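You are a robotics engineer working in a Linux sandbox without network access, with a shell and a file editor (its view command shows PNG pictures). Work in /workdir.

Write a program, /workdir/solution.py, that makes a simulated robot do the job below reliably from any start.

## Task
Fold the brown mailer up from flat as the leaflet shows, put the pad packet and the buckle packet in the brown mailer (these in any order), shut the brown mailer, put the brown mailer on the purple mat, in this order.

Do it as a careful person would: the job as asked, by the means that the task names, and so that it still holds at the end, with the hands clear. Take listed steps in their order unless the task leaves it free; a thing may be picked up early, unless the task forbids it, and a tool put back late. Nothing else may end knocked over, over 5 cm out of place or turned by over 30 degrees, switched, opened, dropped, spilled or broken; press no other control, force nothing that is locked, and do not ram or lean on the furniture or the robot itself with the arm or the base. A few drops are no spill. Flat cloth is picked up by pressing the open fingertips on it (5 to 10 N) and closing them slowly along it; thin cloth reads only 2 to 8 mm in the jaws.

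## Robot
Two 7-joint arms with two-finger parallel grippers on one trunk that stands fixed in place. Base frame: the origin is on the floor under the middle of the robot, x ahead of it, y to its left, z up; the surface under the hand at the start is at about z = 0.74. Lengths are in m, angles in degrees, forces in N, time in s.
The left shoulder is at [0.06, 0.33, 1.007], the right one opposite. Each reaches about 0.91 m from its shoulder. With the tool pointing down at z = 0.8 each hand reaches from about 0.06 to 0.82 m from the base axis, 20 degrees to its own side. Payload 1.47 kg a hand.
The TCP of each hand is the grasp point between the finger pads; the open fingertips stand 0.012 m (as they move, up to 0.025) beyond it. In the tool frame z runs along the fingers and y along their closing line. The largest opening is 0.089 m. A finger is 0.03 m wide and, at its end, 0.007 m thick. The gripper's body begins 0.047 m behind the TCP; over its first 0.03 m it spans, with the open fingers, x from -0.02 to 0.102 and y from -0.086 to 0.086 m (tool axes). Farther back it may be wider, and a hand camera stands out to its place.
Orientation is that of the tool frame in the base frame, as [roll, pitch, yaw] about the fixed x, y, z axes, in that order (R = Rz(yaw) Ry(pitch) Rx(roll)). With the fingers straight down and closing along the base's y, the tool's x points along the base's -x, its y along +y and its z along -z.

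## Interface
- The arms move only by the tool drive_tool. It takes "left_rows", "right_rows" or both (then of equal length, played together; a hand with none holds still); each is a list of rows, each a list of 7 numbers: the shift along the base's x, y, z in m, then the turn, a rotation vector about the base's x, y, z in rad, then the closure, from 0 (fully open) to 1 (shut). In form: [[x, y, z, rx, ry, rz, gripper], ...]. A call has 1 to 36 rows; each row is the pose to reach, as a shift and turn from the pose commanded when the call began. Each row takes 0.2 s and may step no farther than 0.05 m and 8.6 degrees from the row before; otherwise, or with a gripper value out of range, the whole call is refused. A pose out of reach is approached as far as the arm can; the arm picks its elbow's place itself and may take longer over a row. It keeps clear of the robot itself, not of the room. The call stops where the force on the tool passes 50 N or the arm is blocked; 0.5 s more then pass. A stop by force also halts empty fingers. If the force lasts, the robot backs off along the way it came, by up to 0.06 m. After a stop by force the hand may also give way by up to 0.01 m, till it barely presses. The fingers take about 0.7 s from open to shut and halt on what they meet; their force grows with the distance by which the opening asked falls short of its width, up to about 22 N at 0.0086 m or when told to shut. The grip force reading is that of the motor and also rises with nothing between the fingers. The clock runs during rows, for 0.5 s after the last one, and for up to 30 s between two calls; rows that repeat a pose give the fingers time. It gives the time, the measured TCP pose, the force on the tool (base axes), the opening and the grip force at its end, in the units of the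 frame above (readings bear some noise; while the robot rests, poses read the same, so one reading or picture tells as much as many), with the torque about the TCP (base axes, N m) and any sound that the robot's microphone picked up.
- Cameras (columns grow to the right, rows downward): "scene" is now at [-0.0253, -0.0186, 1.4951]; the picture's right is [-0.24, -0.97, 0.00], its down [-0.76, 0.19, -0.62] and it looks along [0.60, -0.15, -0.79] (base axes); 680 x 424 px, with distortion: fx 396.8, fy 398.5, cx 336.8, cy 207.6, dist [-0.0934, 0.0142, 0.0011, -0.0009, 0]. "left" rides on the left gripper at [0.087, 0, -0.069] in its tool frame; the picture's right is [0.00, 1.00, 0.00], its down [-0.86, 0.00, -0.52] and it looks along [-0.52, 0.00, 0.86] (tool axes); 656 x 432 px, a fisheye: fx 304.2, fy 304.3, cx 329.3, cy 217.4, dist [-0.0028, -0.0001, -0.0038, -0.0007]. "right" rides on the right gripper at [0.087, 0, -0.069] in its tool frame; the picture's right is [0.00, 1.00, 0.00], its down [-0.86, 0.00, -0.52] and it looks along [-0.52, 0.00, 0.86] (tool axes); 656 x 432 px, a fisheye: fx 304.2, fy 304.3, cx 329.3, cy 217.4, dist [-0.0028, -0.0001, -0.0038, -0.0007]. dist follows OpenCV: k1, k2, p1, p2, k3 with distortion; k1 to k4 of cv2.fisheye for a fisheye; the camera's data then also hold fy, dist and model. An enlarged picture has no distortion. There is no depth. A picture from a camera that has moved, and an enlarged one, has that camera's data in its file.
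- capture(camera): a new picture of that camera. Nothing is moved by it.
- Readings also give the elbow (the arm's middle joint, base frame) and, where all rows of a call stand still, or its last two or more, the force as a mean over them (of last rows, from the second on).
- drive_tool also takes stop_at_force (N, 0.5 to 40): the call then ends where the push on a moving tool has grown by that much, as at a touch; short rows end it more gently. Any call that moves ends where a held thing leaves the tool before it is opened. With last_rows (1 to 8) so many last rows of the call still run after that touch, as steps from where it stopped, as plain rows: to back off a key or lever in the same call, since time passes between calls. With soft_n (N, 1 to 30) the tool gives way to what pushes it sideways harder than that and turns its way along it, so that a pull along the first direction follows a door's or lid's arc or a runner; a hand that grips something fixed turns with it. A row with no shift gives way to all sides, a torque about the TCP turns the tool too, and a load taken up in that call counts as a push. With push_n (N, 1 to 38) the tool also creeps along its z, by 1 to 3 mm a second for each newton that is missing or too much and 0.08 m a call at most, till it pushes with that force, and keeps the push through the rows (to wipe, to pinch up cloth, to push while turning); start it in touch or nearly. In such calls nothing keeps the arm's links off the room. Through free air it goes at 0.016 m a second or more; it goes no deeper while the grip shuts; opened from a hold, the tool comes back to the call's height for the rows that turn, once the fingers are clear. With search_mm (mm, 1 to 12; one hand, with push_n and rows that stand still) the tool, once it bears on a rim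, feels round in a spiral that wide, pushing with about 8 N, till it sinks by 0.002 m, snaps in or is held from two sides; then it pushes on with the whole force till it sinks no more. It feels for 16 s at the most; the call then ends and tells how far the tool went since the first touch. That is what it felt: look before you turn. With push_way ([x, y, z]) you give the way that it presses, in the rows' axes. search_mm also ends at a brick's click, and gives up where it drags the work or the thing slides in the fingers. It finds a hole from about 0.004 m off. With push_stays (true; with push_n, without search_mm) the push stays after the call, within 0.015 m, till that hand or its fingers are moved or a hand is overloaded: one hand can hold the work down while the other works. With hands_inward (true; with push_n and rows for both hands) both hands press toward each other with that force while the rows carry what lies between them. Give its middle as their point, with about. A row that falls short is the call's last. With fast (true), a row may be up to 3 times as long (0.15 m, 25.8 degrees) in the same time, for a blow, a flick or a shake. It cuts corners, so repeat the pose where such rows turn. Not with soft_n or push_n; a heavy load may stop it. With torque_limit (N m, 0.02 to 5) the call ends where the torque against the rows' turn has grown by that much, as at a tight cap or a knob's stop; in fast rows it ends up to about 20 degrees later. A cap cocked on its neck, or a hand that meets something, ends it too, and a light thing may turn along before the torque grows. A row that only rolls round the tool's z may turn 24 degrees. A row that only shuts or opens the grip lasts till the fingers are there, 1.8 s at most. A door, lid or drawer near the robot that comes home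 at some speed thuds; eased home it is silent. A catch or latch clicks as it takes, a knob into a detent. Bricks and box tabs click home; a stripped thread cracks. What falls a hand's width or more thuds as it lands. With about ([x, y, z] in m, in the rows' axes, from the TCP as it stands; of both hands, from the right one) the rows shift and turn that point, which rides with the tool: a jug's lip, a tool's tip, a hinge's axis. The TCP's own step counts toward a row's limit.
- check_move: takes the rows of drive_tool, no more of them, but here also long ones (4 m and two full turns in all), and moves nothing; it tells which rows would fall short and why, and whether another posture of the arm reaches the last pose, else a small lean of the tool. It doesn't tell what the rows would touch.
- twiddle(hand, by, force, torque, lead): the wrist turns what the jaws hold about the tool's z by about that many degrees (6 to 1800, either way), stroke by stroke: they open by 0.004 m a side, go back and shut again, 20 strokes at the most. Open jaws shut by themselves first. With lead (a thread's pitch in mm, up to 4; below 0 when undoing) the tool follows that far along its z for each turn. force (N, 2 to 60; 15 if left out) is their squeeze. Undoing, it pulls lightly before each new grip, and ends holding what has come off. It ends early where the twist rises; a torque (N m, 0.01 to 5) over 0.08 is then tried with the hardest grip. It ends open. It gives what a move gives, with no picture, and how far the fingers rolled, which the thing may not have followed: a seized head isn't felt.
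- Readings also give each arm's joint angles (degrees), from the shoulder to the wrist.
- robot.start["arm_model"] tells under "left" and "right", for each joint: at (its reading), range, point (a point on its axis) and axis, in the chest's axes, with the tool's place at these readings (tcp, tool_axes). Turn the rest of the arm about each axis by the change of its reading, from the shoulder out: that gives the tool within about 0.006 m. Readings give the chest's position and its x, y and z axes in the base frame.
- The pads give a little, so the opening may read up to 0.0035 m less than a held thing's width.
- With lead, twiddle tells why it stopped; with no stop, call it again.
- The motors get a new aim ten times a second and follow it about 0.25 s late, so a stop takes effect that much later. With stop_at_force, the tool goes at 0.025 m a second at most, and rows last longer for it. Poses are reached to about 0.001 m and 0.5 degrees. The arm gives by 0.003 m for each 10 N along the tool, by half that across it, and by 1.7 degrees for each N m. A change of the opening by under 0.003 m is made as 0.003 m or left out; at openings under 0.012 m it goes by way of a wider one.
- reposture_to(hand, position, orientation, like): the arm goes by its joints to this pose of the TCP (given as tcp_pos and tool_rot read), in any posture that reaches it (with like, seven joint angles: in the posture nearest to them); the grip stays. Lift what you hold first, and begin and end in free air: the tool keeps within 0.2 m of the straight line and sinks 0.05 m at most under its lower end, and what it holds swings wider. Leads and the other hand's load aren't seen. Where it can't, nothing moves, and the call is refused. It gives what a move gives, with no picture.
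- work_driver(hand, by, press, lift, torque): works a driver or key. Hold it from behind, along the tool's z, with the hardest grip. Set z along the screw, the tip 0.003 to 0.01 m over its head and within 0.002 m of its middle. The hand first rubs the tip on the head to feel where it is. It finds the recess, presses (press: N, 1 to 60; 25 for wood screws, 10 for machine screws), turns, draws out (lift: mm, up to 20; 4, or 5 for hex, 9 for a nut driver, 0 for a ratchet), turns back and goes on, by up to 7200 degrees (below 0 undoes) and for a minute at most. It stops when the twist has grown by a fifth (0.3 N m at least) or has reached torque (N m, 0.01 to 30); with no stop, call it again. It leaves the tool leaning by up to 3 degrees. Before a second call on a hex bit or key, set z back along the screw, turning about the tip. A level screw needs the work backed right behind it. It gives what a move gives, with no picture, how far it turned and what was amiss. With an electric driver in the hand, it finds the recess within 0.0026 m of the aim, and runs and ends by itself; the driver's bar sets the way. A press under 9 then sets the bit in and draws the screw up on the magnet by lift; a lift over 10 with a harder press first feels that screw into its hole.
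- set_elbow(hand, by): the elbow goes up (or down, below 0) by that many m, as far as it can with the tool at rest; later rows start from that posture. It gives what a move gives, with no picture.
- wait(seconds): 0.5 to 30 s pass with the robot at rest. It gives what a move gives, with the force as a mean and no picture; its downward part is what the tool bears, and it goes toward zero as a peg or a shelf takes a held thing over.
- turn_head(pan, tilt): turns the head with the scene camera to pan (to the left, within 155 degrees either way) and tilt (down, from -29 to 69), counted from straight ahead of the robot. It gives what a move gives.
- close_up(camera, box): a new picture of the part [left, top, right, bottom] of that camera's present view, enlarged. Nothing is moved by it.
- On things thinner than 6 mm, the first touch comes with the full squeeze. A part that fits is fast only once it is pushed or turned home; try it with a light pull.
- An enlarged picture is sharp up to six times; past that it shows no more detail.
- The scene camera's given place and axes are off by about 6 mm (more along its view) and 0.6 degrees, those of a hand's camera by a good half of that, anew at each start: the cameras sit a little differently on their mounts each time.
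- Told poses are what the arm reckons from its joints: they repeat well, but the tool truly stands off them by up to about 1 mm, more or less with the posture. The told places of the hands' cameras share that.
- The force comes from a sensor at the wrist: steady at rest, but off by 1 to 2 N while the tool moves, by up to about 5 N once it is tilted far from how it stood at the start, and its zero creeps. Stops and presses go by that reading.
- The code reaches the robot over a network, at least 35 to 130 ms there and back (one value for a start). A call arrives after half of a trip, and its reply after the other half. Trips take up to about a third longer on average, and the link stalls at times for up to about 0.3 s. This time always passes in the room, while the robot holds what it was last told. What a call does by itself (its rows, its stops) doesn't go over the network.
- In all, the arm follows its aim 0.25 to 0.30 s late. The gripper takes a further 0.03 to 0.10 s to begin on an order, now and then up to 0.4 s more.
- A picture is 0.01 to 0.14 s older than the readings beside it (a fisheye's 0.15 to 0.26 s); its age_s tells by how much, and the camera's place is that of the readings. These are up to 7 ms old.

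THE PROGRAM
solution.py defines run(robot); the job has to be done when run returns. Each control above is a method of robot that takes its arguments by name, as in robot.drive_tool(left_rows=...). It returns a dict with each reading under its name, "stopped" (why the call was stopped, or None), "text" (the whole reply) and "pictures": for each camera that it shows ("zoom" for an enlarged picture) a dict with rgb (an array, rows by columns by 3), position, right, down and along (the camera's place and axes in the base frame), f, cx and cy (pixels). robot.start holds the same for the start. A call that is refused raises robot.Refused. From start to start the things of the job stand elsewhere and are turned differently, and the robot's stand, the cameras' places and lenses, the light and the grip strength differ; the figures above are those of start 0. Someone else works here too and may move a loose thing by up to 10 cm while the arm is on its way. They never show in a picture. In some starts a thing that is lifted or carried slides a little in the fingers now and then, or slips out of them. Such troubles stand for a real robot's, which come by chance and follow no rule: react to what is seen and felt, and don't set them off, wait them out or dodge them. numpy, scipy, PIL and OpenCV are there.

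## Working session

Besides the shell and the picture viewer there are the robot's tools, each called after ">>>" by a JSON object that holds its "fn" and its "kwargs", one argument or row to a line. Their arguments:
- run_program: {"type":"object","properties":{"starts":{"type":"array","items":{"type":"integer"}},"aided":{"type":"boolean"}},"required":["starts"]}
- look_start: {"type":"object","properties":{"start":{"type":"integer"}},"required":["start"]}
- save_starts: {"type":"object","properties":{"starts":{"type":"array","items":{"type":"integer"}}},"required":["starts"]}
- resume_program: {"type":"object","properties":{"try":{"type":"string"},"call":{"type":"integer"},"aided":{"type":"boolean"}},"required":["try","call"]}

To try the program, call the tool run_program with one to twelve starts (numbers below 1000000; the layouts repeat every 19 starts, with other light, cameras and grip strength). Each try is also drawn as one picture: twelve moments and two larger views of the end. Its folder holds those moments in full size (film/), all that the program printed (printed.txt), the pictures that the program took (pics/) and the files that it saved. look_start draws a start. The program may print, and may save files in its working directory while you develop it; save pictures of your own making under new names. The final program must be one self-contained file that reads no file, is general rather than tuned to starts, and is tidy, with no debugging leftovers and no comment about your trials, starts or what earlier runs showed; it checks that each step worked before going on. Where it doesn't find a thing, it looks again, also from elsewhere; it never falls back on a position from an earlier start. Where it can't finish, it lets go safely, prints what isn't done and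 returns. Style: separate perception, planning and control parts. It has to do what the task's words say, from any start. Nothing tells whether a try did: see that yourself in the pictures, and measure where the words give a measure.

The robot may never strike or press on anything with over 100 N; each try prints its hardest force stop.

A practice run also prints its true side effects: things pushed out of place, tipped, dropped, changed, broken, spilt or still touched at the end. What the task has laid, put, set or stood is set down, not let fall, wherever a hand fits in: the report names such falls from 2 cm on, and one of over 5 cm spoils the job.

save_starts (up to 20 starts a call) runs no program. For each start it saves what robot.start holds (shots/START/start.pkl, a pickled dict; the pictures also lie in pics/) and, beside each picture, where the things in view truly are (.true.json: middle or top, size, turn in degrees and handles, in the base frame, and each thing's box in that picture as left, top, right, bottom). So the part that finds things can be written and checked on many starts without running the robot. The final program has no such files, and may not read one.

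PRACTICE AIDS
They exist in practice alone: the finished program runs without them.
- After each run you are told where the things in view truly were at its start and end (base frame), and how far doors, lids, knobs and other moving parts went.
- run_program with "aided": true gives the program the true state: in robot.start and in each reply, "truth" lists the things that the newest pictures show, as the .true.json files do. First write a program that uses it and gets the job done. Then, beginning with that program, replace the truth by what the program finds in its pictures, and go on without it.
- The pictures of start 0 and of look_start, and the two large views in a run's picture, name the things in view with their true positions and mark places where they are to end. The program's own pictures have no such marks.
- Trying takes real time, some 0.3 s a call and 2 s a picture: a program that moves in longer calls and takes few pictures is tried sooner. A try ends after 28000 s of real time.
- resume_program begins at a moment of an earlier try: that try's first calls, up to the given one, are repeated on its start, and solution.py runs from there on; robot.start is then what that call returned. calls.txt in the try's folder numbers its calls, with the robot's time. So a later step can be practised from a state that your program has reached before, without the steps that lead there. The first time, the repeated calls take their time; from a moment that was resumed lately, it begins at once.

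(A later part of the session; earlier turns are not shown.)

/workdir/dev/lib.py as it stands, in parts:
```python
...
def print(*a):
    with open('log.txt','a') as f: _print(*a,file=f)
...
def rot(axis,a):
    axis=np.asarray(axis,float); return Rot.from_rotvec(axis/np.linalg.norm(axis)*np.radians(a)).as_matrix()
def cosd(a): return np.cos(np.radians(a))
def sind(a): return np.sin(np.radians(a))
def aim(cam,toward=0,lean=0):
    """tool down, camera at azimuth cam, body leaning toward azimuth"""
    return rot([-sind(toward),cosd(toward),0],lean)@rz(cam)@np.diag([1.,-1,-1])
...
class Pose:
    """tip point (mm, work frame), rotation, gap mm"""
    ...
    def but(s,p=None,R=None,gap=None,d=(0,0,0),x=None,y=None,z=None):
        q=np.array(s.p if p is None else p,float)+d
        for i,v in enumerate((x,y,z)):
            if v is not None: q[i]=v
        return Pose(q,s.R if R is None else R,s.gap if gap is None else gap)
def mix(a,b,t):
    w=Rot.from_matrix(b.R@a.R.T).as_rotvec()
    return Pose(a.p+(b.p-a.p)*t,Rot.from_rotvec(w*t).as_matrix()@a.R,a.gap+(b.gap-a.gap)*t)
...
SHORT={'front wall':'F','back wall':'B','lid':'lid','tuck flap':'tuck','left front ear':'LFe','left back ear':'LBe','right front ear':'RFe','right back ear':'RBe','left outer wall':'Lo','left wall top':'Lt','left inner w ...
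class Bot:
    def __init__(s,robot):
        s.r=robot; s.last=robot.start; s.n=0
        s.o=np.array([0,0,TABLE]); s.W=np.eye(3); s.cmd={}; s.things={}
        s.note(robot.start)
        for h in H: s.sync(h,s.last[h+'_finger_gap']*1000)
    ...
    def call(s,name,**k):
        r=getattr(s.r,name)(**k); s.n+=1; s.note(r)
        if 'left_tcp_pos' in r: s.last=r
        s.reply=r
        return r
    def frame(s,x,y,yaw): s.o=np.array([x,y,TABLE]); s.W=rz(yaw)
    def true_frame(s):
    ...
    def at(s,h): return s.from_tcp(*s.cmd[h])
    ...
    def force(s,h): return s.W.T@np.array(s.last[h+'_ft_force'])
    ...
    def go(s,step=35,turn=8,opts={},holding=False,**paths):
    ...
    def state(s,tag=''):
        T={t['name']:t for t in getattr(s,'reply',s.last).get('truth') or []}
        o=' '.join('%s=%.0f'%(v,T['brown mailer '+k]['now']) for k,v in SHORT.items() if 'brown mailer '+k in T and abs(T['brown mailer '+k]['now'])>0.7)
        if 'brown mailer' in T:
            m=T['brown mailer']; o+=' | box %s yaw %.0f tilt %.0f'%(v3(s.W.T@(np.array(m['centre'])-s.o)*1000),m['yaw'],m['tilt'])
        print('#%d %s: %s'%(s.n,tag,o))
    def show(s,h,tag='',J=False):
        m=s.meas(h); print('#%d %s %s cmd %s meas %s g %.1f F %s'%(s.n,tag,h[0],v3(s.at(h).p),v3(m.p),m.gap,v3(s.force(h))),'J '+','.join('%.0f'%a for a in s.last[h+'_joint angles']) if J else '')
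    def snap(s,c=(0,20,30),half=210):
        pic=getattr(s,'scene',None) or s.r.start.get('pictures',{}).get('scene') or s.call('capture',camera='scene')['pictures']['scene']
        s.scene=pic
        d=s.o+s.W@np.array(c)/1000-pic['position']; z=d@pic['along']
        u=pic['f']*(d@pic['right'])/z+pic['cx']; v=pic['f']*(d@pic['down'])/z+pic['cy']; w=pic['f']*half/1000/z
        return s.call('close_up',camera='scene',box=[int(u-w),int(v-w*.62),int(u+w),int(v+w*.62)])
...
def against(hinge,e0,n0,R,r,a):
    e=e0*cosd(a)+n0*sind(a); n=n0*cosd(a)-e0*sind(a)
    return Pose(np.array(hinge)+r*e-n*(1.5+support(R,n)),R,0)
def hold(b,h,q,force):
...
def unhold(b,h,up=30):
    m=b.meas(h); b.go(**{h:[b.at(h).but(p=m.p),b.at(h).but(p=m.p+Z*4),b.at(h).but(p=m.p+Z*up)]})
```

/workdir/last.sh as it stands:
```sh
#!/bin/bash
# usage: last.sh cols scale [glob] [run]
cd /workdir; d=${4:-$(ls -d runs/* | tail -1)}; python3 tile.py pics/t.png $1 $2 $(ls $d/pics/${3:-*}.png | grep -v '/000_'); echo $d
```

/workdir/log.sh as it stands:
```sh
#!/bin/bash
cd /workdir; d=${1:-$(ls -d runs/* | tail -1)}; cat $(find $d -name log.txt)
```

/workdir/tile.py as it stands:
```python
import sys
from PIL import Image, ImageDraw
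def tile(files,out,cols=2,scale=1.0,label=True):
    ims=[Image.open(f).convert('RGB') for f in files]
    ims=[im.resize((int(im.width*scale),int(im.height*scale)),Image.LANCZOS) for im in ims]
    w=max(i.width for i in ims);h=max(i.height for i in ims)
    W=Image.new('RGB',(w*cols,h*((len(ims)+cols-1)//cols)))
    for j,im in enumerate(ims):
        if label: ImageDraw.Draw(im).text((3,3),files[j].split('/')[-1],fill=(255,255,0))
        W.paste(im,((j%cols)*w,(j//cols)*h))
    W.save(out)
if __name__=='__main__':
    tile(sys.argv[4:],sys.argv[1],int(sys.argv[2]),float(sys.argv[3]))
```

```bash
cd /workdir; ./log.sh
```

```text
frame 0.4765 0.0390 -89.83
--- 5.5 8 60
  in tip y -108.56 z 0.48 lean 7.3 wall 0.00 F 1.8,-7.8,7.0 grip 5.6
  [1] tip y -108.36 z 0.46 lean 7.5 wall 0.10 F 0.3,-6.8,2.5 grip 4.0
  [2] tip y -108.27 z 0.56 lean 7.7 wall 0.10 F -0.7,-6.2,0.1 grip 3.8
  [3] tip y -108.07 z 1.46 lean 7.7 wall 1.09 F -0.8,-5.8,-0.4 grip 2.9
  [4] tip y -107.77 z 2.26 lean 7.7 wall 2.09 F -0.9,-5.8,-0.5 grip 2.8
  rel tip y -113.08 z 0.91 lean 8.3 wall 0.20 F -0.2,0.6,0.1 grip 0.1
frame 0.4767 0.0390 -89.65
--- 5.5 8 60
  in tip y -108.40 z 0.40 lean 7.3 wall 0.10 F 1.3,-6.8,6.6 grip 5.2
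  [2, 4] tip y -108.06 z 2.26 lean 7.5 wall 1.99 F -0.5,-5.8,-0.6 grip 3.3
  rel tip y -113.37 z 1.20 lean 8.1 wall 0.40 F 0.3,0.3,0.1 grip 0.1
frame 0.4768 0.0390 -89.58
--- 3 8 60
  in tip y -108.34 z 0.56 lean 7.5 wall 0.30 F 0.6,-3.8,6.0 grip 2.4
  [2, 4] tip y -108.28 z 2.83 lean 7.7 wall 2.88 F -0.9,-3.1,-0.7 grip 1.1
  rel tip y -113.65 z 1.40 lean 8.1 wall 1.19 F 0.0,0.5,0.1 grip 0.1
frame 0.4768 0.0390 -89.58
--- 5.5 4 70
  in tip y -108.18 z -0.04 lean 3.6 wall 1.09 F -1.1,-7.1,3.6 grip 5.1
  [2, 4] tip y -107.44 z 2.40 lean 3.7 wall 3.48 F -0.6,-5.6,-0.9 grip 2.4
  rel tip y -113.10 z 1.19 lean 4.2 wall 1.29 F 0.0,0.4,0.3 grip 0.1
frame 0.4773 0.0389 -89.18
--- 9 4 70
  in tip y -108.18 z 0.01 lean 3.2 wall 1.19 F 0.7,-11.1,6.2 grip 7.4
  [2, 4] tip y -105.54 z 2.36 lean 3.6 wall 3.38 F 0.4,-7.4,-0.8 grip 4.0
  rel tip y -113.31 z 1.03 lean 4.3 wall 1.29 F 0.1,0.5,0.2 grip 0.2
frame 0.4796 0.0388 -88.27
--- 5.5 14 60
  in tip y -108.10 z 0.67 lean 13.3 wall 1.19 F 1.6,-7.4,7.3 grip 4.5
  [0, 1, 2, 3, 4] tip y -107.91 z 2.35 lean 13.5 wall 2.39 F -0.5,-6.0,-0.7 grip 3.6
  rel tip y -113.35 z 1.03 lean 14.0 wall 1.29 F -0.1,0.4,0.2 grip 0.0
frame 0.4797 0.0389 -88.17
--- 5.5 8 60
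  in tip y -107.95 z 0.31 lean 7.4 wall 1.19 F 1.0,-6.7,6.4 grip 5.4
  [2, 4] tip y -107.87 z 1.95 lean 7.6 wall 2.88 F -0.5,-5.9,-0.5 grip 2.6
  [6] tip y -107.77 z 3.55 lean 7.6 wall 4.47 F -0.9,-5.7,-1.1 grip 3.1
  [8] tip y -107.34 z 6.31 lean 7.7 wall 7.05 F -1.0,-5.8,-1.3 grip 3.1
  [10] tip y -106.74 z 7.91 lean 7.7 wall 8.62 F -1.0,-5.7,-1.6 grip 2.4
  [13] tip y -105.79 z 10.03 lean 7.7 wall 10.88 F -1.0,-5.4,-2.2 grip 2.3
  [16] tip y -100.16 z 16.15 lean 8.1 wall -0.00 F -0.2,0.0,0.0 grip 0.0
  rel tip y -113.24 z 1.20 lean 8.2 wall -0.00 F 0.1,0.3,0.1 grip 0.2
frame 0.4807 0.0387 -87.70
```

```bash
cd /workdir/dev
cat > st.py <<'E'
def pad(p,R,gap,facing):
    """pose whose pad facing that way has its tip edge at p"""
    y=R[:,1]*np.sign(R[:,1]@facing); return Pose(np.array(p,float)+y*gap/2,R,gap)
def arc(h,e0,r,a,off=1.5,n0=Z):
    return np.array(h,float)+r*(e0*cosd(a)+n0*sind(a))-off*(n0*cosd(a)-e0*sind(a))
def crack(b,hand,h,e0,L,R,gap,it,up):
    def S(r,a,dz=0): return pad(arc(h,e0,r,a)+Z*dz,R,gap,-e0)
    b.go(**{hand:[S(L+5,0,50),S(L+5,0,8)]})
    b.go(**{hand:[S(L+5,0,2),S(L+5,0,-1.5),S(L+5,0,-1.5),S(L,0,-1.5),S(L-it,0,-1.5),S(L-it,0,-1.5)]},step=8); b.show(hand,'edge',1)
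    b.go(**{hand:[S(L-it,a) for a in np.linspace(0,up/2,7)]}); b.show(hand); b.state()
    b.go(**{hand:[S(L-it,a) for a in np.linspace(up/2,up,7)]+[S(L-it,up)]*4}); b.show(hand); b.state()
    b.go(**{hand:[S(L-it*k,up*j) for k,j in ((.8,.8),(.6,.6),(.5,.45),(.3,.3),(0,.25))]+[S(L+5,up*.2)]},step=8); b.state('cracked')
def carry(h,e0,L,R,gap,a,d,it):
    return pad(arc(h,e0,L,a)+R[:,2]*d-e0*it,R,gap,-e0)
def front(b):
    b.go(right=[Pose((120,-60,200),aim(a),60) for a in (-90,-180,-270,-360)],left=Pose((-50,25,120),aim(-23,157,52),30))
    hold(b,'left',Pose((12,24,3),aim(-23,157,52),30),30); b.true_frame()
    R=aim(0,-90,7)
    crack(b,'right',(29,-51.5,1.5),-Y,57,R,60,10,38); b.true_frame()
    h=(64,-51.5,1.5)
    def S(r,a,dz=0): return pad(arc(h,-Y,r,a)+Z*dz,R,60,Y)
    b.go(right=[S(62,2)]+[carry(h,-Y,57,R,60,a,6+a/30,6*cosd(a)) for a in range(8,90,8)]); b.show('right'); b.state()
    b.go(right=[S(47,a) for a in range(100,165,8)]); b.show('right'); b.state()
    b.call('wait',seconds=4); b.show('right'); b.show('left'); b.state()
    b.go(right=[S(47,a) for a in (145,125,105,85,75)]+[S(47,75,40)]); b.state('rel')
    unhold(b,'left',20)
def drag(b,x,y,yaw):
    for k in range(8):
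        b.true_frame(); cur=np.degrees(np.arctan2(b.W[1,0],b.W[0,0]))
        d=np.array([x,y])-b.o[:2]; da=yaw-cur
        if np.hypot(*d)<.005 and abs(da)<2: break
        L=Pose((-160,0,3),aim(-70),0); R=Pose((160,0,3),aim(-110),0)
        b.go(left=[L.but(z=40),L.but(z=6),L.but(z=-1)],right=[R.but(z=40),R.but(z=6),R.but(z=-1)])
        b.frame(*(b.o[:2]+1.5*d),cur+1.3*da); b.go(left=L.but(z=-1),right=R.but(z=-1),step=10,turn=4)
        b.go(left=L.but(z=40),right=R.but(z=40))
    b.go(left=L.but(z=120),right=R.but(z=120))
def back(b):
    b.go(left=[b.at('left').but(z=90),Pose((-10,-8,90),aim(-80,180,35),0)])
    hold(b,'left',Pose((-10,-8,3),aim(-80,180,35),0),20); b.true_frame()
    R=aim(-19.5,70.5,7); h=(95,51.5,1.5); L=145.1
    b.go(right=b.at('right').but(y=100))
    crack(b,'right',h,Y,L,R,60,3.5,32)
    b.go(right=[carry(h,Y,L,R,60,4,6,-6)]+[carry(h,Y,L,R,60,a,6+max(0,a-35)/5,3*cosd(a)) for a in range(4,46,4)]); b.show('right'); b.state()
    b.go(right=[carry(h,Y,L,R,60,a,6+max(0,a-35)/5,3*cosd(a)) for a in range(50,96,5)]); b.show('right'); b.state(); b.snap()
    b.go(right=[carry(h,Y,L,R,60,a,18,0) for a in range(85,30,-10)]+[carry(h,Y,L,R,60,35,18,-20),carry(h,Y,L,R,60,35,-50,-20)]); b.state('rel')
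    unhold(b,'left',20)
    b.go(left=[b.at('left').but(z=90),Pose((-170,0,90),aim(0,180,40),70)])
    hold(b,'left',Pose((-170,0,3),aim(0,180,40),70),25); b.true_frame()
def back2(b):
    def P(a,r,x,R=aim(0,0,15)): return against((x,51.5,1.5),Y,Z,R,r,a)
    b.go(right=[P(36,190,98),P(30,160,98),P(45,134,98)]+[P(a,132,98) for a in range(55,126,10)]); b.show('right',J=1); b.state()
    R=aim(0,90,12); x=10
    b.go(right=[P(126,110,50,R),P(128,50,x,R)],step=20); b.show('right',J=1); b.state()
    b.go(right=[P(a,48,x,R) for a in (136,142,148,154,160,165)]); b.show('right'); b.state()
    b.call('wait',seconds=4); b.show('right'); b.state(); b.snap()
    b.go(right=[P(128,50,x,R),P(126,110,50,R)]+[P(a,132,98) for a in (120,110,100,90,80)]+[P(76,180,110)]); b.state('rel'); b.snap()
E
cat > r.py <<'E'
def run(robot):
    b=Bot(robot); b.true_frame()
    front(b)
    if b.things['brown mailer front wall']['now']<15: return
    back(b); back2(b)
E
./mk st.py r.py
```

```text
(no output)
```

>>> {"fn": "resume_program", "kwargs": {
  "try": "021_start10",
  "call": 10,
  "aided": true
}}

```text
start 10: the program crashed; ended at 30 s after 1 calls; force stops 0; side effects: none; picture: runs/023_start10/film.png
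truly, at the start (base frame, m): brown mailer middle [0.483, 0.019, 0.741], turned -103.0 degrees; pad packet middle [0.728, 0.32, 0.748], turned -75.0 degrees; brown mailer inside top [0.486, 0.018, 0.743], turned -103.0 degrees; buckle packet middle [0.71, 0.427, 0.748], turned -177.0 degrees; purple mat top [0.57, -0.35, 0.742], turned -90.0 degrees; brown mailer right wall top middle [0.449, -0.126, 0.741], turned to -0.0 degrees (shut 90.0, open 0.0); brown mailer right outer wall middle [0.456, -0.095, 0.741], turned to -0.0 degrees (shut 90.0, open 0.0); brown mailer right inner wall middle [0.441, -0.156, 0.741], turned to -0.0 degrees (shut 90.0, open 0.0); brown mailer right front ear middle [0.382, -0.068, 0.741], turned to -0.0 degrees (shut 90.0, open 0.0); brown mailer right back ear middle [0.535, -0.104, 0.741], turned to 0.0 degrees (shut 90.0, open 0.0); brown mailer front wall middle [0.405, 0.037, 0.741], turned to 0.0 degrees (shut 90.0, open 0.0); brown mailer back wall middle [0.561, 0.0, 0.741], turned to -0.0 degrees (shut 90.0, open 0.0); brown mailer right lid wing middle [0.615, -0.113, 0.741], turned to 0.0 degrees (shut 90.0, open 0.0); lamp box middle [0.46, 0.771, 0.761], turned -3.0 degrees; brown mailer lid middle [0.637, -0.017, 0.741], turned to -0.0 degrees (shut 90.0, open 0.0); pad box middle [0.46, 0.859, 0.756], turned -2.0 degrees
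truly, at the end (base frame, m): brown mailer middle [0.476, 0.039, 0.742], turned -90.0 degrees; pad packet middle [0.728, 0.32, 0.748], turned -75.0 degrees; brown mailer inside top [0.48, 0.039, 0.743], turned -90.0 degrees; buckle packet middle [0.71, 0.427, 0.748], turned -177.0 degrees; purple mat top [0.57, -0.35, 0.742], turned -90.0 degrees; brown mailer left outer wall middle [0.476, 0.156, 0.742], turned to -0.0 degrees (shut 90.0, open 0.0); brown mailer left back ear middle [0.554, 0.147, 0.742], turned to 0.0 degrees (shut 90.0, open 0.0); brown mailer back wall middle [0.556, 0.04, 0.742], turned to -0.0 degrees (shut 90.0, open 0.0); brown mailer left wall top middle [0.476, 0.188, 0.742], turned to -0.2 degrees (shut 90.0, open 0.0); brown mailer left inner wall middle [0.475, 0.219, 0.742], turned to 0.2 degrees (shut 90.0, open 0.0); brown mailer left front ear middle [0.397, 0.146, 0.742], turned to 0.0 degrees (shut 90.0, open 0.0); brown mailer left lid wing middle [0.635, 0.137, 0.742], turned to 0.0 degrees (shut 90.0, open 0.0); brown mailer front wall middle [0.396, 0.039, 0.742], turned to 0.1 degrees (shut 90.0, open 0.0); brown mailer lid middle [0.635, 0.04, 0.742], turned to 0.0 degrees (shut 90.0, open 0.0); brown mailer right front ear middle [0.398, -0.068, 0.742], turned to 0.0 degrees (shut 90.0, open 0.0); brown mailer right back ear middle [0.555, -0.068, 0.742], turned to 0.0 degrees (shut 90.0, open 0.0)
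truly, parts that move: brown mailer right wall top turns from 90 (shut) to 0 (open) degrees: -0 at the start, -0.5 to -0 on the way, -0.3 at the end; brown mailer right outer wall turns from 90 (shut) to 0 (open) degrees: -0 at the start, -0.1 to -0 on the way, 0 at the end; brown mailer right inner wall turns from 90 (shut) to 0 (open) degrees: -0 at the start, -0 to 0.5 on the way, 0.3 at the end; brown mailer right front ear turns from 90 (shut) to 0 (open) degrees: -0 at the start, -0 to -0 on the way, 0 at the end; brown mailer right back ear turns from 90 (shut) to 0 (open) degrees: 0 at the start, 0 to 0 on the way, 0 at the end; brown mailer front wall turns from 90 (shut) to 0 (open) degrees: 0 at the start, 0 to 0.1 on the way, 0.1 at the end; brown mailer back wall turns from 90 (shut) to 0 (open) degrees: -0 at the start, -0 to -0 on the way, -0 at the end; brown mailer right lid wing turns from 90 (shut) to 0 (open) degrees: 0 at the start, 0 to 0 on the way, 0 at the end
Traceback (most recent call last):
  File "solution.py", line 225, in run
    front(b)
    ~~~~~^^^
  File "solution.py", line 182, in front
    b.go(right=[Pose((120,-60,200),aim(a),60) for a in (-90,-180,-270,-360)],left=Pose((-50,25,120),aim(-23,157,52),30))
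    ~~~~^^^^^^^^^^^^^^^^^^^^^^^^^^^^^^^^^^^^^^^^^^^^^^^^^^^^^^^^^^^^^^^^^^^^^^^^^^^^^^^^^^^^^^^^^^^^^^^^^^^^^^^^^^^^^^^^
  File "solution.py", line 119, in go
    print('   #%d LAG'%s.n,h,e,ang(s.meas_tcp(h)[1],s.cmd[h][1]),[l for l in r['text'].split('\n') if not l.startswith(('left_','right_','chest','head','truth'))][:3],s.last[h+'_joint angles']); raise RuntimeError('lag')
                                                                                                                                                                                                   ^^^^^^^^^^^^^^^^^^^^^^^^^
RuntimeError: lag
```

```bash
cd /workdir; ./log.sh; ./last.sh 3 0.7
```

```text
frame 0.4762 0.0393 -89.94
   #1 LAG right 0.5107181963985762 58.34122073760531 ['time: 29.9', 'right hand out of reach, approached as far as the arm can: row 15 (row 15: joint 7 at its end (1 is at the shoulder); short by 0.0 m and 6.0 degrees)', "left joints allow a turn about the tool's z of: [40.0, -310.0]"] [-88.3, -104.7, 48.2, 116.7, 85.0, 133.6, 175.3]
runs/023_start10ls: cannot access 'runs/023_start10/pics/*.png': No such file or directory
Traceback (most recent call last):
  File "/workdir/tile.py", line 13, in <module>
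    tile(sys.argv[4:],sys.argv[1],int(sys.argv[2]),float(sys.argv[3]))
    ~~~~^^^^^^^^^^^^^^^^^^^^^^^^^^^^^^^^^^^^^^^^^^^^^^^^^^^^^^^^^^^^^^
  File "/workdir/tile.py", line 6, in tile
    w=max(i.width for i in ims);h=max(i.height for i in ims)
ValueError: max() iterable argument is empty
```

View /workdir/pics/t.png

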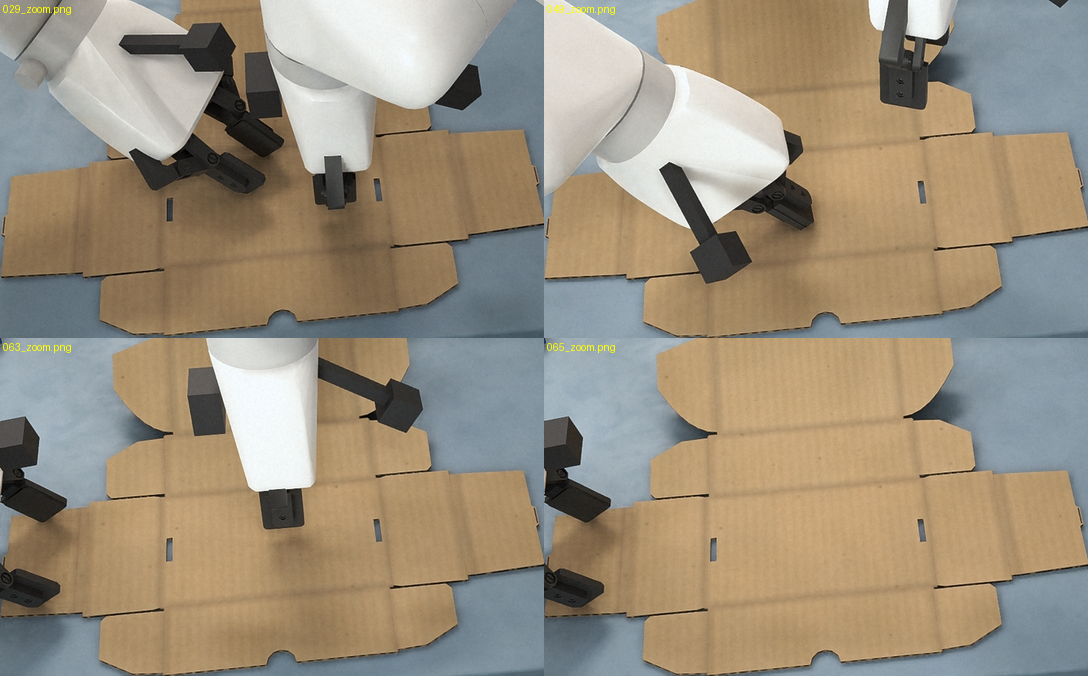

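```bash
cd /workdir; python3 - <<'E'
import json
for l in open('runs/021_start10/cal.jsonl'):
    d=json.loads(l)
    if d[1]=='right' and d[0]<18: print(d[0],d[4],d[5],d[8])
E
sed -n 8,14p runs/021_start10/calls.txt; cat runs/023_start10/calls.txt | tail -3
```

```text
2 [0.4462, -0.1366, 0.7667] [179.9, -0.1, 146.7] [32.8, 14.7, -6.0, 136.8, 3.5, 28.6, -122.8]
3 [0.4824, -0.1084, 0.7668] [179.8, 0.0, 164.0] [29.8, 20.8, -2.1, 127.1, 1.6, 32.0, -137.6]
4 [0.482, -0.1092, 0.8043] [179.9, 0.1, 163.9] [29.5, 15.6, -1.9, 126.9, 1.0, 37.5, -137.0]
5 [0.4782, -0.1138, 0.7666] [179.8, 0.0, 160.1] [31.6, 20.0, -4.2, 128.6, 2.9, 31.4, -134.9]
6 [0.4756, -0.121, 0.7667] [179.5, 0.2, 160.3] [30.9, 19.1, -4.2, 130.1, 3.1, 30.5, -135.9]
7 [0.4741, -0.1232, 0.8043] [179.9, 0.1, 160.2] [30.8, 13.6, -4.3, 129.8, 1.7, 36.6, -134.9]
8 [0.4757, -0.1211, 0.8844] [179.9, 0.0, 160.2] [30.4, 5.0, -3.8, 125.4, 0.5, 49.5, -133.9]
9 [0.4163, -0.0809, 0.9607] [179.9, 0.0, -7.4] [23.9, -6.1, 10.8, 124.6, 1.2, 61.5, 41.4]
10 [0.4167, -0.0806, 0.9609] [180.0, -0.1, -90.0] [19.2, -6.2, 15.3, 124.5, 1.8, 61.5, 123.6]
11 [0.4166, -0.0805, 0.9609] [179.9, -0.1, -89.9] [19.2, -6.2, 15.3, 124.5, 1.8, 61.5, 123.4]
12 [0.4165, -0.0805, 0.9609] [180.0, -0.1, -89.9] [19.2, -6.2, 15.3, 124.5, 1.8, 61.5, 123.4]
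13 [0.4164, -0.0806, 0.9609] [180.0, -0.1, -89.9] [19.2, -6.2, 15.3, 124.5, 1.8, 61.5, 123.4]
14 [0.4162, -0.0805, 0.9611] [180.0, -0.1, -89.9] [19.2, -6.2, 15.3, 124.5, 1.8, 61.5, 123.4]
15 [0.4163, -0.0806, 0.961] [180.0, -0.1, -89.9] [19.2, -6.1, 15.3, 124.5, 1.8, 61.5, 123.4]
16 [0.3894, -0.0092, 0.7731] [-172.1, -0.2, -89.8] [31.7, 16.2, 12.9, 135.1, -21.9, 25.1, 153.2]
17 [0.3971, -0.0082, 0.7647] [-172.7, -0.1, -89.4] [31.5, 18.5, 12.3, 133.5, -21.7, 24.6, 151.9]
8 16.5 s drive_tool
9 22.9 s drive_tool
10 25.8 s drive_tool
11 28.5 s drive_tool
12 30.4 s drive_tool
13 31.4 s drive_tool
14 32.5 s drive_tool
9 22.9 s drive_tool
10 25.8 s drive_tool
11 29.9 s drive_tool
```

```bash
cd /workdir/dev; cat >> lib.py <<'E'
SIDE={'left':-1,'right':1}
def wrap(a): return (a+180)%360-180
def split(R):
    up=-R[:,2]; toward=np.degrees(np.arctan2(up[1],up[0])); lean=np.degrees(np.arccos(np.clip(up[2],-1,1)))
    x=rot([-sind(toward),cosd(toward),0],-lean)@R[:,0]
    return np.degrees(np.arctan2(x[1],x[0])),lean*np.array([cosd(toward),sind(toward)])
def route(b,h,poses):
    def radial(q):
        d=q.p-b.W.T@(np.array([.06,-.33*SIDE[h],1])-b.o)*1000; return np.degrees(np.arctan2(d[1],d[0]))
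    cur=b.at(h); cam,lean=split(cur.R); ref=radial(cur)-SIDE[h]*b.last[h+'_joint angles'][6]; cam=ref+wrap(cam-ref); out=[]
    for q in poses:
        c,l=split(q.R); c=radial(q)+wrap(c-radial(q)); n=int(abs(c-cam)/60)+1
        for t in np.linspace(0,1,n+1)[1:]:
            v=lean+(l-lean)*t; out.append(mix(cur,q,t).but(R=aim(cam+(c-cam)*t,np.degrees(np.arctan2(v[1],v[0])),np.hypot(*v))))
        cur,cam,lean=q,c,l
    return out
def fly(b,**paths):
    b.go(step=45,turn=18,opts={'fast':True},**{h:route(b,h,v if isinstance(v,list) else [v]) for h,v in paths.items()})
E
sed -i "s/b.go(right=\[Pose((120,-60,200),aim(a),60) for a in (-90,-180,-270,-360)\],left=Pose((-50,25,120),aim(-23,157,52),30))/fly(b,right=Pose((140,-60,140),aim(0),60),left=Pose((-50,25,120),aim(-23,157,52),30))/" st.py; ./mk st.py r.py
```

```text
(no output)
```

>>> {"fn": "resume_program", "kwargs": {
  "try": "021_start10",
  "call": 8,
  "aided": true
}}

```text
start 10: the program ran to its end; ended at 108 s after 45 calls; force stops 0; side effects: spares box left inner is still touched; picture: runs/024_start10/film.png
truly, at the start (base frame, m): brown mailer middle [0.483, 0.019, 0.741], turned -103.0 degrees; pad packet middle [0.728, 0.32, 0.748], turned -75.0 degrees; brown mailer inside top [0.486, 0.018, 0.743], turned -103.0 degrees; buckle packet middle [0.71, 0.427, 0.748], turned -177.0 degrees; purple mat top [0.57, -0.35, 0.742], turned -90.0 degrees; brown mailer right wall top middle [0.449, -0.126, 0.741], turned to -0.0 degrees (shut 90.0, open 0.0); brown mailer right outer wall middle [0.456, -0.095, 0.741], turned to -0.0 degrees (shut 90.0, open 0.0); brown mailer right inner wall middle [0.441, -0.156, 0.741], turned to -0.0 degrees (shut 90.0, open 0.0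); brown mailer right front ear middle [0.382, -0.068, 0.741], turned to -0.0 degrees (shut 90.0, open 0.0); brown mailer right back ear middle [0.535, -0.104, 0.741], turned to 0.0 degrees (shut 90.0, open 0.0); brown mailer front wall middle [0.405, 0.037, 0.741], turned to 0.0 degrees (shut 90.0, open 0.0); brown mailer back wall middle [0.561, 0.0, 0.741], turned to -0.0 degrees (shut 90.0, open 0.0); brown mailer right lid wing middle [0.615, -0.113, 0.741], turned to 0.0 degrees (shut 90.0, open 0.0); lamp box middle [0.46, 0.771, 0.761], turned -3.0 degrees; brown mailer lid middle [0.637, -0.017, 0.741], turned to -0.0 degrees (shut 90.0, open 0.0); pad box middle [0.46, 0.859, 0.756], turned -2.0 degrees
truly, at the end (base frame, m): brown mailer middle [0.478, 0.039, 0.742], turned -89.0 degrees; pad packet middle [0.728, 0.32, 0.748], turned -75.0 degrees; brown mailer inside top [0.482, 0.039, 0.743], turned -89.0 degrees; buckle packet middle [0.71, 0.427, 0.748], turned -177.0 degrees; purple mat top [0.57, -0.35, 0.742], turned -90.0 degrees; brown mailer left inner wall middle [0.476, 0.219, 0.741], turned to 0.3 degrees (shut 90.0, open 0.0); brown mailer left wall top middle [0.477, 0.188, 0.741], turned to -0.3 degrees (shut 90.0, open 0.0); brown mailer left outer wall middle [0.477, 0.156, 0.741], turned to -0.0 degrees (shut 90.0, open 0.0); brown mailer left front ear middle [0.413, 0.142, 0.769], turned to -34.1 degrees (shut 90.0, open 0.0); brown mailer left back ear middle [0.556, 0.147, 0.742], turned to 0.0 degrees (shut 90.0, open 0.0); brown mailer left lid wing middle [0.636, 0.138, 0.742], turned to 0.0 degrees (shut 90.0, open 0.0); brown mailer front wall middle [0.427, 0.038, 0.77], turned to 90.3 degrees (shut 90.0, open 0.0); brown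 mailer right back ear middle [0.558, -0.067, 0.742], turned to 0.1 degrees (shut 90.0, open 0.0); brown mailer back wall middle [0.558, 0.04, 0.742], turned to -0.0 degrees (shut 90.0, open 0.0); brown mailer right lid wing middle [0.638, -0.057, 0.742], turned to 0.9 degrees (shut 90.0, open 0.0); brown mailer right outer wall middle [0.48, -0.078, 0.742], turned to 0.1 degrees (shut 90.0, open 0.0)
truly, parts that move: brown mailer right wall top turns from 90 (shut) to 0 (open) degrees: -0 at the start, -0.5 to -0 on the way, -0.3 at the end; brown mailer right outer wall turns from 90 (shut) to 0 (open) degrees: -0 at the start, -0.1 to 0.1 on the way, 0.1 at the end; brown mailer right inner wall turns from 90 (shut) to 0 (open) degrees: -0 at the start, -0 to 0.5 on the way, 0.3 at the end; brown mailer right front ear turns from 90 (shut) to 0 (open) degrees: -0 at the start, -66 to -0 on the way, -34.1 at the end; brown mailer right back ear turns from 90 (shut) to 0 (open) degrees: 0 at the start, 0 to 0.1 on the way, 0.1 at the end; brown mailer front wall turns from 90 (shut) to 0 (open) degrees: 0 at the start, 0 to 157.2 on the way, 90.3 at the end; brown mailer back wall turns from 90 (shut) to 0 (open) degrees: -0 at the start, -0 to -0 on the way, -0 at the end; brown mailer right lid wing turns from 90 (shut) to 0 (open) degrees: 0 at the start, 0 to 0.9 on the way, 0.9 at the end
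```

```bash
cd /workdir; ./log.sh; ./last.sh 3 0.7
```

```text
frame 0.4762 0.0393 -89.90
#6 hold l cmd 9.0,19.0,-1.5 meas 12.6,24.4,14.4 g 30.4 F -0.5,-0.9,28.4 J 15,39,-1,107,61,65,-142
frame 0.4765 0.0390 -89.79
#8 edge r cmd 29.0,-68.7,2.2 meas 27.8,-77.0,3.2 g 62.8 F 1.5,-12.9,7.0 J 44,20,2,130,-11,26,145
#9  r cmd 29.0,-66.7,19.0 meas 28.7,-74.2,16.1 g 61.9 F 0.9,-10.2,-1.3 
#9 : F=13 | box 0.0,1.5,1.0 yaw -89 tilt 0
#10  r cmd 29.0,-59.7,32.9 meas 28.6,-67.4,31.3 g 62.4 F 1.9,-11.1,1.9 
#10 : F=29 | box 0.0,1.5,1.0 yaw -89 tilt 0
#11 cracked: F=11 | box 0.0,1.5,1.0 yaw -89 tilt 0
frame 0.4785 0.0390 -89.28
#12  r cmd 64.0,-23.9,53.2 meas 63.4,-25.4,53.3 g 60.7 F 0.3,-3.3,1.4 
#12 : F=86 | box -0.0,0.5,1.0 yaw -89 tilt 0
#13  r cmd 64.0,23.0,19.6 meas 62.9,22.2,28.1 g 62.8 F 3.4,-7.4,14.6 
#13 : F=151 LFe=-41 RFe=-41 | box -0.0,0.5,1.0 yaw -89 tilt 0
#14  r cmd 64.0,23.0,19.6 meas 63.2,23.8,23.9 g 61.2 F 0.1,-2.5,7.0 
#14  l cmd 8.8,16.6,-1.5 meas 12.3,23.2,14.4 g 31.6 F 0.1,0.7,27.3 
#14 : F=157 LFe=-66 RFe=-66 | box -0.0,0.5,1.0 yaw -89 tilt 0
#15 rel: F=90 LFe=-34 RFe=-34 | box -0.0,0.5,1.0 yaw -89 tilt 0
   #16 (left the tool, row 3)
#22 hold l cmd -12.7,-12.3,-3.7 meas -9.5,-8.0,4.4 g 0.0 F 1.9,1.6,15.4 J -37,42,58,138,0,8,-160
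frame 0.4791 0.0388 -89.21
#25 edge r cmd 85.1,165.0,2.2 meas 85.2,166.1,3.7 g 60.7 F 0.2,2.0,1.7 J 26,55,-2,68,8,63,129
#26  r cmd 85.1,160.0,42.7 meas 85.1,159.8,43.1 g 60.4 F 0.1,0.2,0.1 
#26 : F=90 LFe=-34 RFe=-34 Rw=1 | box -0.3,-1.1,1.0 yaw -89 tilt 0
#27  r cmd 85.1,144.3,78.9 meas 84.7,144.5,79.3 g 60.4 F 0.1,0.4,0.0 
#27 : F=90 LFe=-34 RFe=-34 Rw=1 | box -0.3,-1.1,1.0 yaw -89 tilt 0
#28 cracked: F=90 LFe=-34 RFe=-34 Rw=1 | box -0.3,-1.1,1.0 yaw -89 tilt 0
#29  r cmd 84.7,125.8,97.1 meas 84.5,125.7,97.9 g 60.4 F 0.1,0.4,0.2 
#29 : F=90 LFe=-34 RFe=-34 Rw=1 | box -0.3,-1.1,1.0 yaw -89 tilt 0
#30  r cmd 84.3,10.5,132.0 meas 84.3,10.4,132.2 g 60.4 F 0.1,0.1,0.0 
#30 : F=90 LFe=-34 RFe=-34 | box -0.3,-1.1,1.0 yaw -89 tilt 0
#33 rel: F=90 LFe=-34 RFe=-34 Rw=1 | box -0.3,-1.1,1.0 yaw -89 tilt 0
#38 hold l cmd -171.7,-1.9,2.2 meas -170.5,0.9,11.7 g 72.5 F 1.0,-1.0,24.6 J -61,37,60,138,19,26,-113
frame 0.4784 0.0389 -89.34
#39  r cmd 98.0,-17.5,114.4 meas 97.3,-16.7,115.1 g 0.0 F 0.2,0.2,0.2 J 20,5,9,129,19,41,104
#39 : F=90 LFe=-34 RFe=-34 | box -0.1,-0.4,2.0 yaw -89 tilt 0
#40  r cmd 10.0,24.9,44.2 meas 9.6,25.9,44.3 g 0.0 F 0.0,0.1,-0.3 J 30,38,8,88,2,63,125
#40 : F=90 LFe=-34 RFe=-34 | box -0.1,-0.4,2.0 yaw -89 tilt 0
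#41  r cmd 10.0,5.6,15.7 meas 9.6,6.4,15.8 g 0.0 F -0.1,0.3,0.1 
#41 : F=90 LFe=-34 RFe=-34 | box -0.1,-0.4,2.0 yaw -89 tilt 0
#42  r cmd 10.0,5.6,15.7 meas 9.6,6.6,16.1 g 0.0 F 0.0,0.2,0.0 
#42 : F=90 LFe=-34 RFe=-34 | box -0.1,-0.4,2.0 yaw -89 tilt 0
#44 rel: F=90 LFe=-34 Rw=1 | box -0.1,-0.4,2.0 yaw -89 tilt 0
runs/024_start10
```

```bash
cd /workdir/dev; python3 - <<'E'
s=open('st.py').read()
s=s.replace("""b.show(hand,'edge',1)
""","""b.show(hand,'edge',1)
    for a,dz in ((0,-1.5),(180/L,0)):
        if a: b.go(**{hand:[S(L-it,a)]*2}); b.show(hand)
        d=np.clip((push+(0 if a else 1)-b.force(hand)@e0)/1.3,-2,4); it+=d
        if d>.5: b.go(**{hand:S(L-it,a,dz)})
""").replace("def crack(b,hand,h,e0,L,R,gap,it,up):","def crack(b,hand,h,e0,L,R,gap,push,up):\n    it=push*.9")
s=s.replace("crack(b,'right',h,Y,L,R,60,3.5,32)","crack(b,'right',h,Y,L,R,60,4.7,34)").replace("b.state('cracked')","b.state('cracked')")
s=s.replace("""    b.go(right=[carry(h,Y,L,R,60,4,6,-6)]""","""    assert b.things['brown mailer back wall']['now']>2
    b.go(right=[carry(h,Y,L,R,60,4,6,-6)]""")
open('st.py','w').write(s)
E
cat > r.py <<'E'
def run(robot):
    b=Bot(robot); b.true_frame()
    unhold(b,'left',20)
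    back(b); back2(b)
E
cat >> lib.py <<'E'
def guard(f):
    def g(robot):
        try: f(robot)
        except Exception:
            import traceback; print(' | '.join(l.strip()[:150] for l in traceback.format_exc().split('\n')[3:] if l.strip().startswith('File') or not l.startswith(' ')))
    return g
E
cat > mk <<'E'
#!/bin/bash
cd /workdir/dev; (cat lib.py "$@"; echo "run=guard(run)") > ../solution.py; python3 -m py_compile ../solution.py
E
./mk st.py r.py; sed -n 22,26p ../runs/024_start10/calls.txt
```

```text
22 48.3 s wait
23 50.4 s drive_tool
24 51.6 s drive_tool
25 52.5 s drive_tool
26 55.5 s drive_tool
```

>>> {"fn": "resume_program", "kwargs": {
  "try": "024_start10",
  "call": 25,
  "aided": true
}}

```text
start 10: the program ran to its end; ended at 77 s after 14 calls; force stops 0; side effects: spares box is still touched; picture: runs/025_start10/film.png
truly, at the start (base frame, m): brown mailer middle [0.483, 0.019, 0.741], turned -103.0 degrees; pad packet middle [0.728, 0.32, 0.748], turned -75.0 degrees; brown mailer inside top [0.486, 0.018, 0.743], turned -103.0 degrees; buckle packet middle [0.71, 0.427, 0.748], turned -177.0 degrees; purple mat top [0.57, -0.35, 0.742], turned -90.0 degrees; brown mailer right wall top middle [0.449, -0.126, 0.741], turned to -0.0 degrees (shut 90.0, open 0.0); brown mailer right outer wall middle [0.456, -0.095, 0.741], turned to -0.0 degrees (shut 90.0, open 0.0); brown mailer right inner wall middle [0.441, -0.156, 0.741], turned to -0.0 degrees (shut 90.0, open 0.0); brown mailer right front ear middle [0.382, -0.068, 0.741], turned to -0.0 degrees (shut 90.0, open 0.0); brown mailer right back ear middle [0.535, -0.104, 0.741], turned to 0.0 degrees (shut 90.0, open 0.0); brown mailer front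 wall middle [0.405, 0.037, 0.741], turned to 0.0 degrees (shut 90.0, open 0.0); brown mailer back wall middle [0.561, 0.0, 0.741], turned to -0.0 degrees (shut 90.0, open 0.0); brown mailer right lid wing middle [0.615, -0.113, 0.741], turned to 0.0 degrees (shut 90.0, open 0.0); lamp box middle [0.46, 0.771, 0.761], turned -3.0 degrees; brown mailer lid middle [0.637, -0.017, 0.741], turned to -0.0 degrees (shut 90.0, open 0.0); pad box middle [0.46, 0.859, 0.756], turned -2.0 degrees
truly, at the end (base frame, m): brown mailer middle [0.478, 0.039, 0.741], turned -90.0 degrees; pad packet middle [0.728, 0.32, 0.748], turned -75.0 degrees; brown mailer inside top [0.482, 0.039, 0.743], turned -90.0 degrees; buckle packet middle [0.71, 0.427, 0.748], turned -177.0 degrees; brown mailer right lid wing middle [0.637, -0.057, 0.743], turned to 1.4 degrees (shut 90.0, open 0.0); brown mailer front wall middle [0.427, 0.039, 0.77], turned to 90.3 degrees (shut 90.0, open 0.0); brown mailer back wall middle [0.558, 0.04, 0.742], turned to 0.0 degrees (shut 90.0, open 0.0); brown mailer lid middle [0.636, 0.04, 0.742], turned to 0.6 degrees (shut 90.0, open 0.0); brown mailer left outer wall middle [0.477, 0.156, 0.742], turned to 0.0 degrees (shut 90.0, open 0.0); brown mailer left front ear middle [0.413, 0.142, 0.769], turned to -34.1 degrees (shut 90.0, open 0.0); brown mailer right back ear middle [0.557, -0.068, 0.742], turned to 0.1 degrees (shut 90.0, open 0.0); brown mailer tuck flap middle [0.711, 0.041, 0.743], turned to -0.2 degrees (shut 90.0, open 0.0); brown mailer left back ear middle [0.556, 0.147, 0.742], turned to 0.0 degrees (shut 90.0, open 0.0); brown mailer left wall top middle [0.477, 0.188, 0.742], turned to -0.2 degrees (shut 90.0, open 0.0); brown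 mailer right front ear middle [0.415, -0.065, 0.769], turned to -34.1 degrees (shut 90.0, open 0.0); brown mailer right outer wall middle [0.479, -0.078, 0.742], turned to 0.1 degrees (shut 90.0, open 0.0)
truly, parts that move: brown mailer right wall top turns from 90 (shut) to 0 (open) degrees: -0 at the start, -0.3 to -0 on the way, -0.3 at the end; brown mailer right outer wall turns from 90 (shut) to 0 (open) degrees: -0 at the start, -0 to 0.1 on the way, 0.1 at the end; brown mailer right inner wall turns from 90 (shut) to 0 (open) degrees: -0 at the start, -0 to 0.3 on the way, 0.3 at the end; brown mailer right front ear turns from 90 (shut) to 0 (open) degrees: -0 at the start, -66 to -0 on the way, -34.1 at the end; brown mailer right back ear turns from 90 (shut) to 0 (open) degrees: 0 at the start, 0 to 0.1 on the way, 0.1 at the end; brown mailer front wall turns from 90 (shut) to 0 (open) degrees: 0 at the start, 0 to 157.2 on the way, 90.3 at the end; brown mailer back wall turns from 90 (shut) to 0 (open) degrees: -0 at the start, -0 to 10.9 on the way, 0 at the end; brown mailer right lid wing turns from 90 (shut) to 0 (open) degrees: 0 at the start, 0 to 1.5 on the way, 1.4 at the end
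```

```bash
cd /workdir; ./log.sh; ./last.sh 3 0.7
```

```text
frame 0.4786 0.0390 -89.02
#6 hold l cmd -12.3,-12.5,-3.7 meas -10.2,-8.7,4.8 g 0.0 F 1.0,0.6,16.3 J -38,42,58,138,-1,7,-159
frame 0.4787 0.0390 -89.10
#9 edge r cmd 85.1,164.3,2.2 meas 85.3,165.4,3.9 g 61.2 F -0.2,4.0,0.9 J 26,54,-2,68,8,62,129
#11  r cmd 85.1,163.0,6.7 meas 86.0,164.7,7.1 g 61.2 F 0.5,4.2,-0.1 
#12  r cmd 85.1,157.0,44.4 meas 86.8,157.9,45.0 g 60.7 F 0.6,3.4,-0.2 
#12 : F=90 B=11 lid=8 LFe=-34 RFe=-34 Rw=2 | box -0.0,-0.7,1.0 yaw -90 tilt 0
#13  r cmd 85.1,139.7,81.7 meas 85.1,139.3,81.5 g 60.4 F 0.1,0.4,0.0 
#13 : F=90 LFe=-34 RFe=-34 Rw=1 | box -0.0,-0.7,1.0 yaw -90 tilt 0
#14 cracked: F=90 LFe=-34 RFe=-34 Rw=1 | box -0.0,-0.7,1.0 yaw -90 tilt 0
File "solution.py", line 256, in run | File "solution.py", line 238, in back | AssertionError | 
runs/025_start10ls: cannot access 'runs/025_start10/pics/*.png': No such file or directory
Traceback (most recent call last):
  File "/workdir/tile.py", line 13, in <module>
    tile(sys.argv[4:],sys.argv[1],int(sys.argv[2]),float(sys.argv[3]))
    ~~~~^^^^^^^^^^^^^^^^^^^^^^^^^^^^^^^^^^^^^^^^^^^^^^^^^^^^^^^^^^^^^^
  File "/workdir/tile.py", line 6, in tile
    w=max(i.width for i in ims);h=max(i.height for i in ims)
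ValueError: max() iterable argument is empty
```

```bash
cd /workdir/dev; python3 - <<'E'
s=open('st.py').read()
i=s.index('def crack('); j=s.index('def front(')
s=s[:i]+'''class Flap:
    """free edge of a panel: hinge point h, outward way e0, length L, edge direction u (toward the camera side)"""
    def __init__(s,h,e0,L,u,gap=60,lean=7): s.h,s.e0,s.L,s.u,s.gap,s.lean=np.array(h,float),e0,L,np.array(u,float),gap,lean
    def R(s,a):
        x=rot(np.cross(s.e0,Z),a)@s.u; z=-Z*cosd(s.lean)-s.e0*sind(s.lean); z=z-x*(x@z); z/=np.linalg.norm(z)
        return np.stack([x,np.cross(z,x),z],1)
    def tip(s,r,a,dz=0): return pad(arc(s.h,s.e0,r,a)+Z*dz,s.R(a),s.gap,-s.e0)
    def carry(s,a,d,it): return pad(arc(s.h,s.e0,s.L,a)+s.R(a)[:,2]*d-s.e0*it,s.R(a),s.gap,-s.e0)
def crack(b,hand,f,push,up,ramp=0):
    S,L=f.tip,f.L; it=push*.9
    b.go(**{hand:[S(L+5,0,50),S(L+5,0,8)]})
    b.go(**{hand:[S(L+5,0,2),S(L+5,0,-1.5),S(L+5,0,-1.5),S(L,0,-1.5),S(L-it,0,-1.5),S(L-it,0,-1.5)]},step=8); b.show(hand,'edge',1)
    d=np.clip((push+1-b.force(hand)@f.e0)/1.5,-2,4); it+=d
    a0=0; path=[S(L-it,0,-1.5)]*2
    for a1 in np.linspace(0,up,5)[1:]:
        path+=[S(L-it-ramp*t/4,a0+(a1-a0)*t) for t in (.25,.5,.75,1)]; it+=ramp/4
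        b.go(**{hand:path}); path=[]; a0=a1
        N=b.force(hand)@(f.e0*cosd(a1)+Z*sind(a1)); b.state('a %.0f it %.1f N %.1f'%(a1,it,N))
        if N<1: return False
        it+=np.clip((push-N)/2,-1.5,2.5)
    b.go(**{hand:[S(L-it*k,up*j) for k,j in ((1,1),(1,1),(.9,.8),(.8,.6),(.6,.45),(.3,.3),(0,.25))]+[S(L+5,up*.2)]},step=10); b.state('cracked')
    return True
'''+s[j:]
s=s.replace("""    R=aim(0,-90,7)
    crack(b,'right',(29,-51.5,1.5),-Y,57,R,60,10,38); b.true_frame()
    h=(64,-51.5,1.5)
    def S(r,a,dz=0): return pad(arc(h,-Y,r,a)+Z*dz,R,60,Y)
""","""    assert crack(b,'right',Flap((29,-51.5,1.5),-Y,57,X),10,40); b.true_frame()
    f=Flap((64,-51.5,1.5),-Y,57,X); S=f.tip
""").replace("carry(h,-Y,57,R,60,","f.carry(").replace("carry(h,Y,L,R,60,","f.carry(")
s=s.replace("R=aim(-19.5,70.5,7); h=(95,51.5,1.5); L=145.1","f=Flap((95,51.5,1.5),Y,145.1,(cosd(19.5),-sind(19.5),0))").replace("crack(b,'right',h,Y,L,R,60,4.7,34)","assert crack(b,'right',f,5,36,2)")
open('st.py','w').write(s)
s=open('lib.py').read()
s=s.replace("if 'brown mailer '+k in T and abs(T['brown mailer '+k]['now'])>0.7)","if 'brown mailer '+k in T and abs(T['brown mailer '+k]['now']-s.seen.get(k,0))>0.8)\n        s.seen.update({k:T['brown mailer '+k]['now'] for k in SHORT if 'brown mailer '+k in T and abs(T['brown mailer '+k]['now']-s.seen.get(k,0))>0.8})").replace("s.things={}","s.things={}; s.seen={}")
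open('lib.py','w').write(s)
E
./mk st.py r.py
```

```text
(no output)
```

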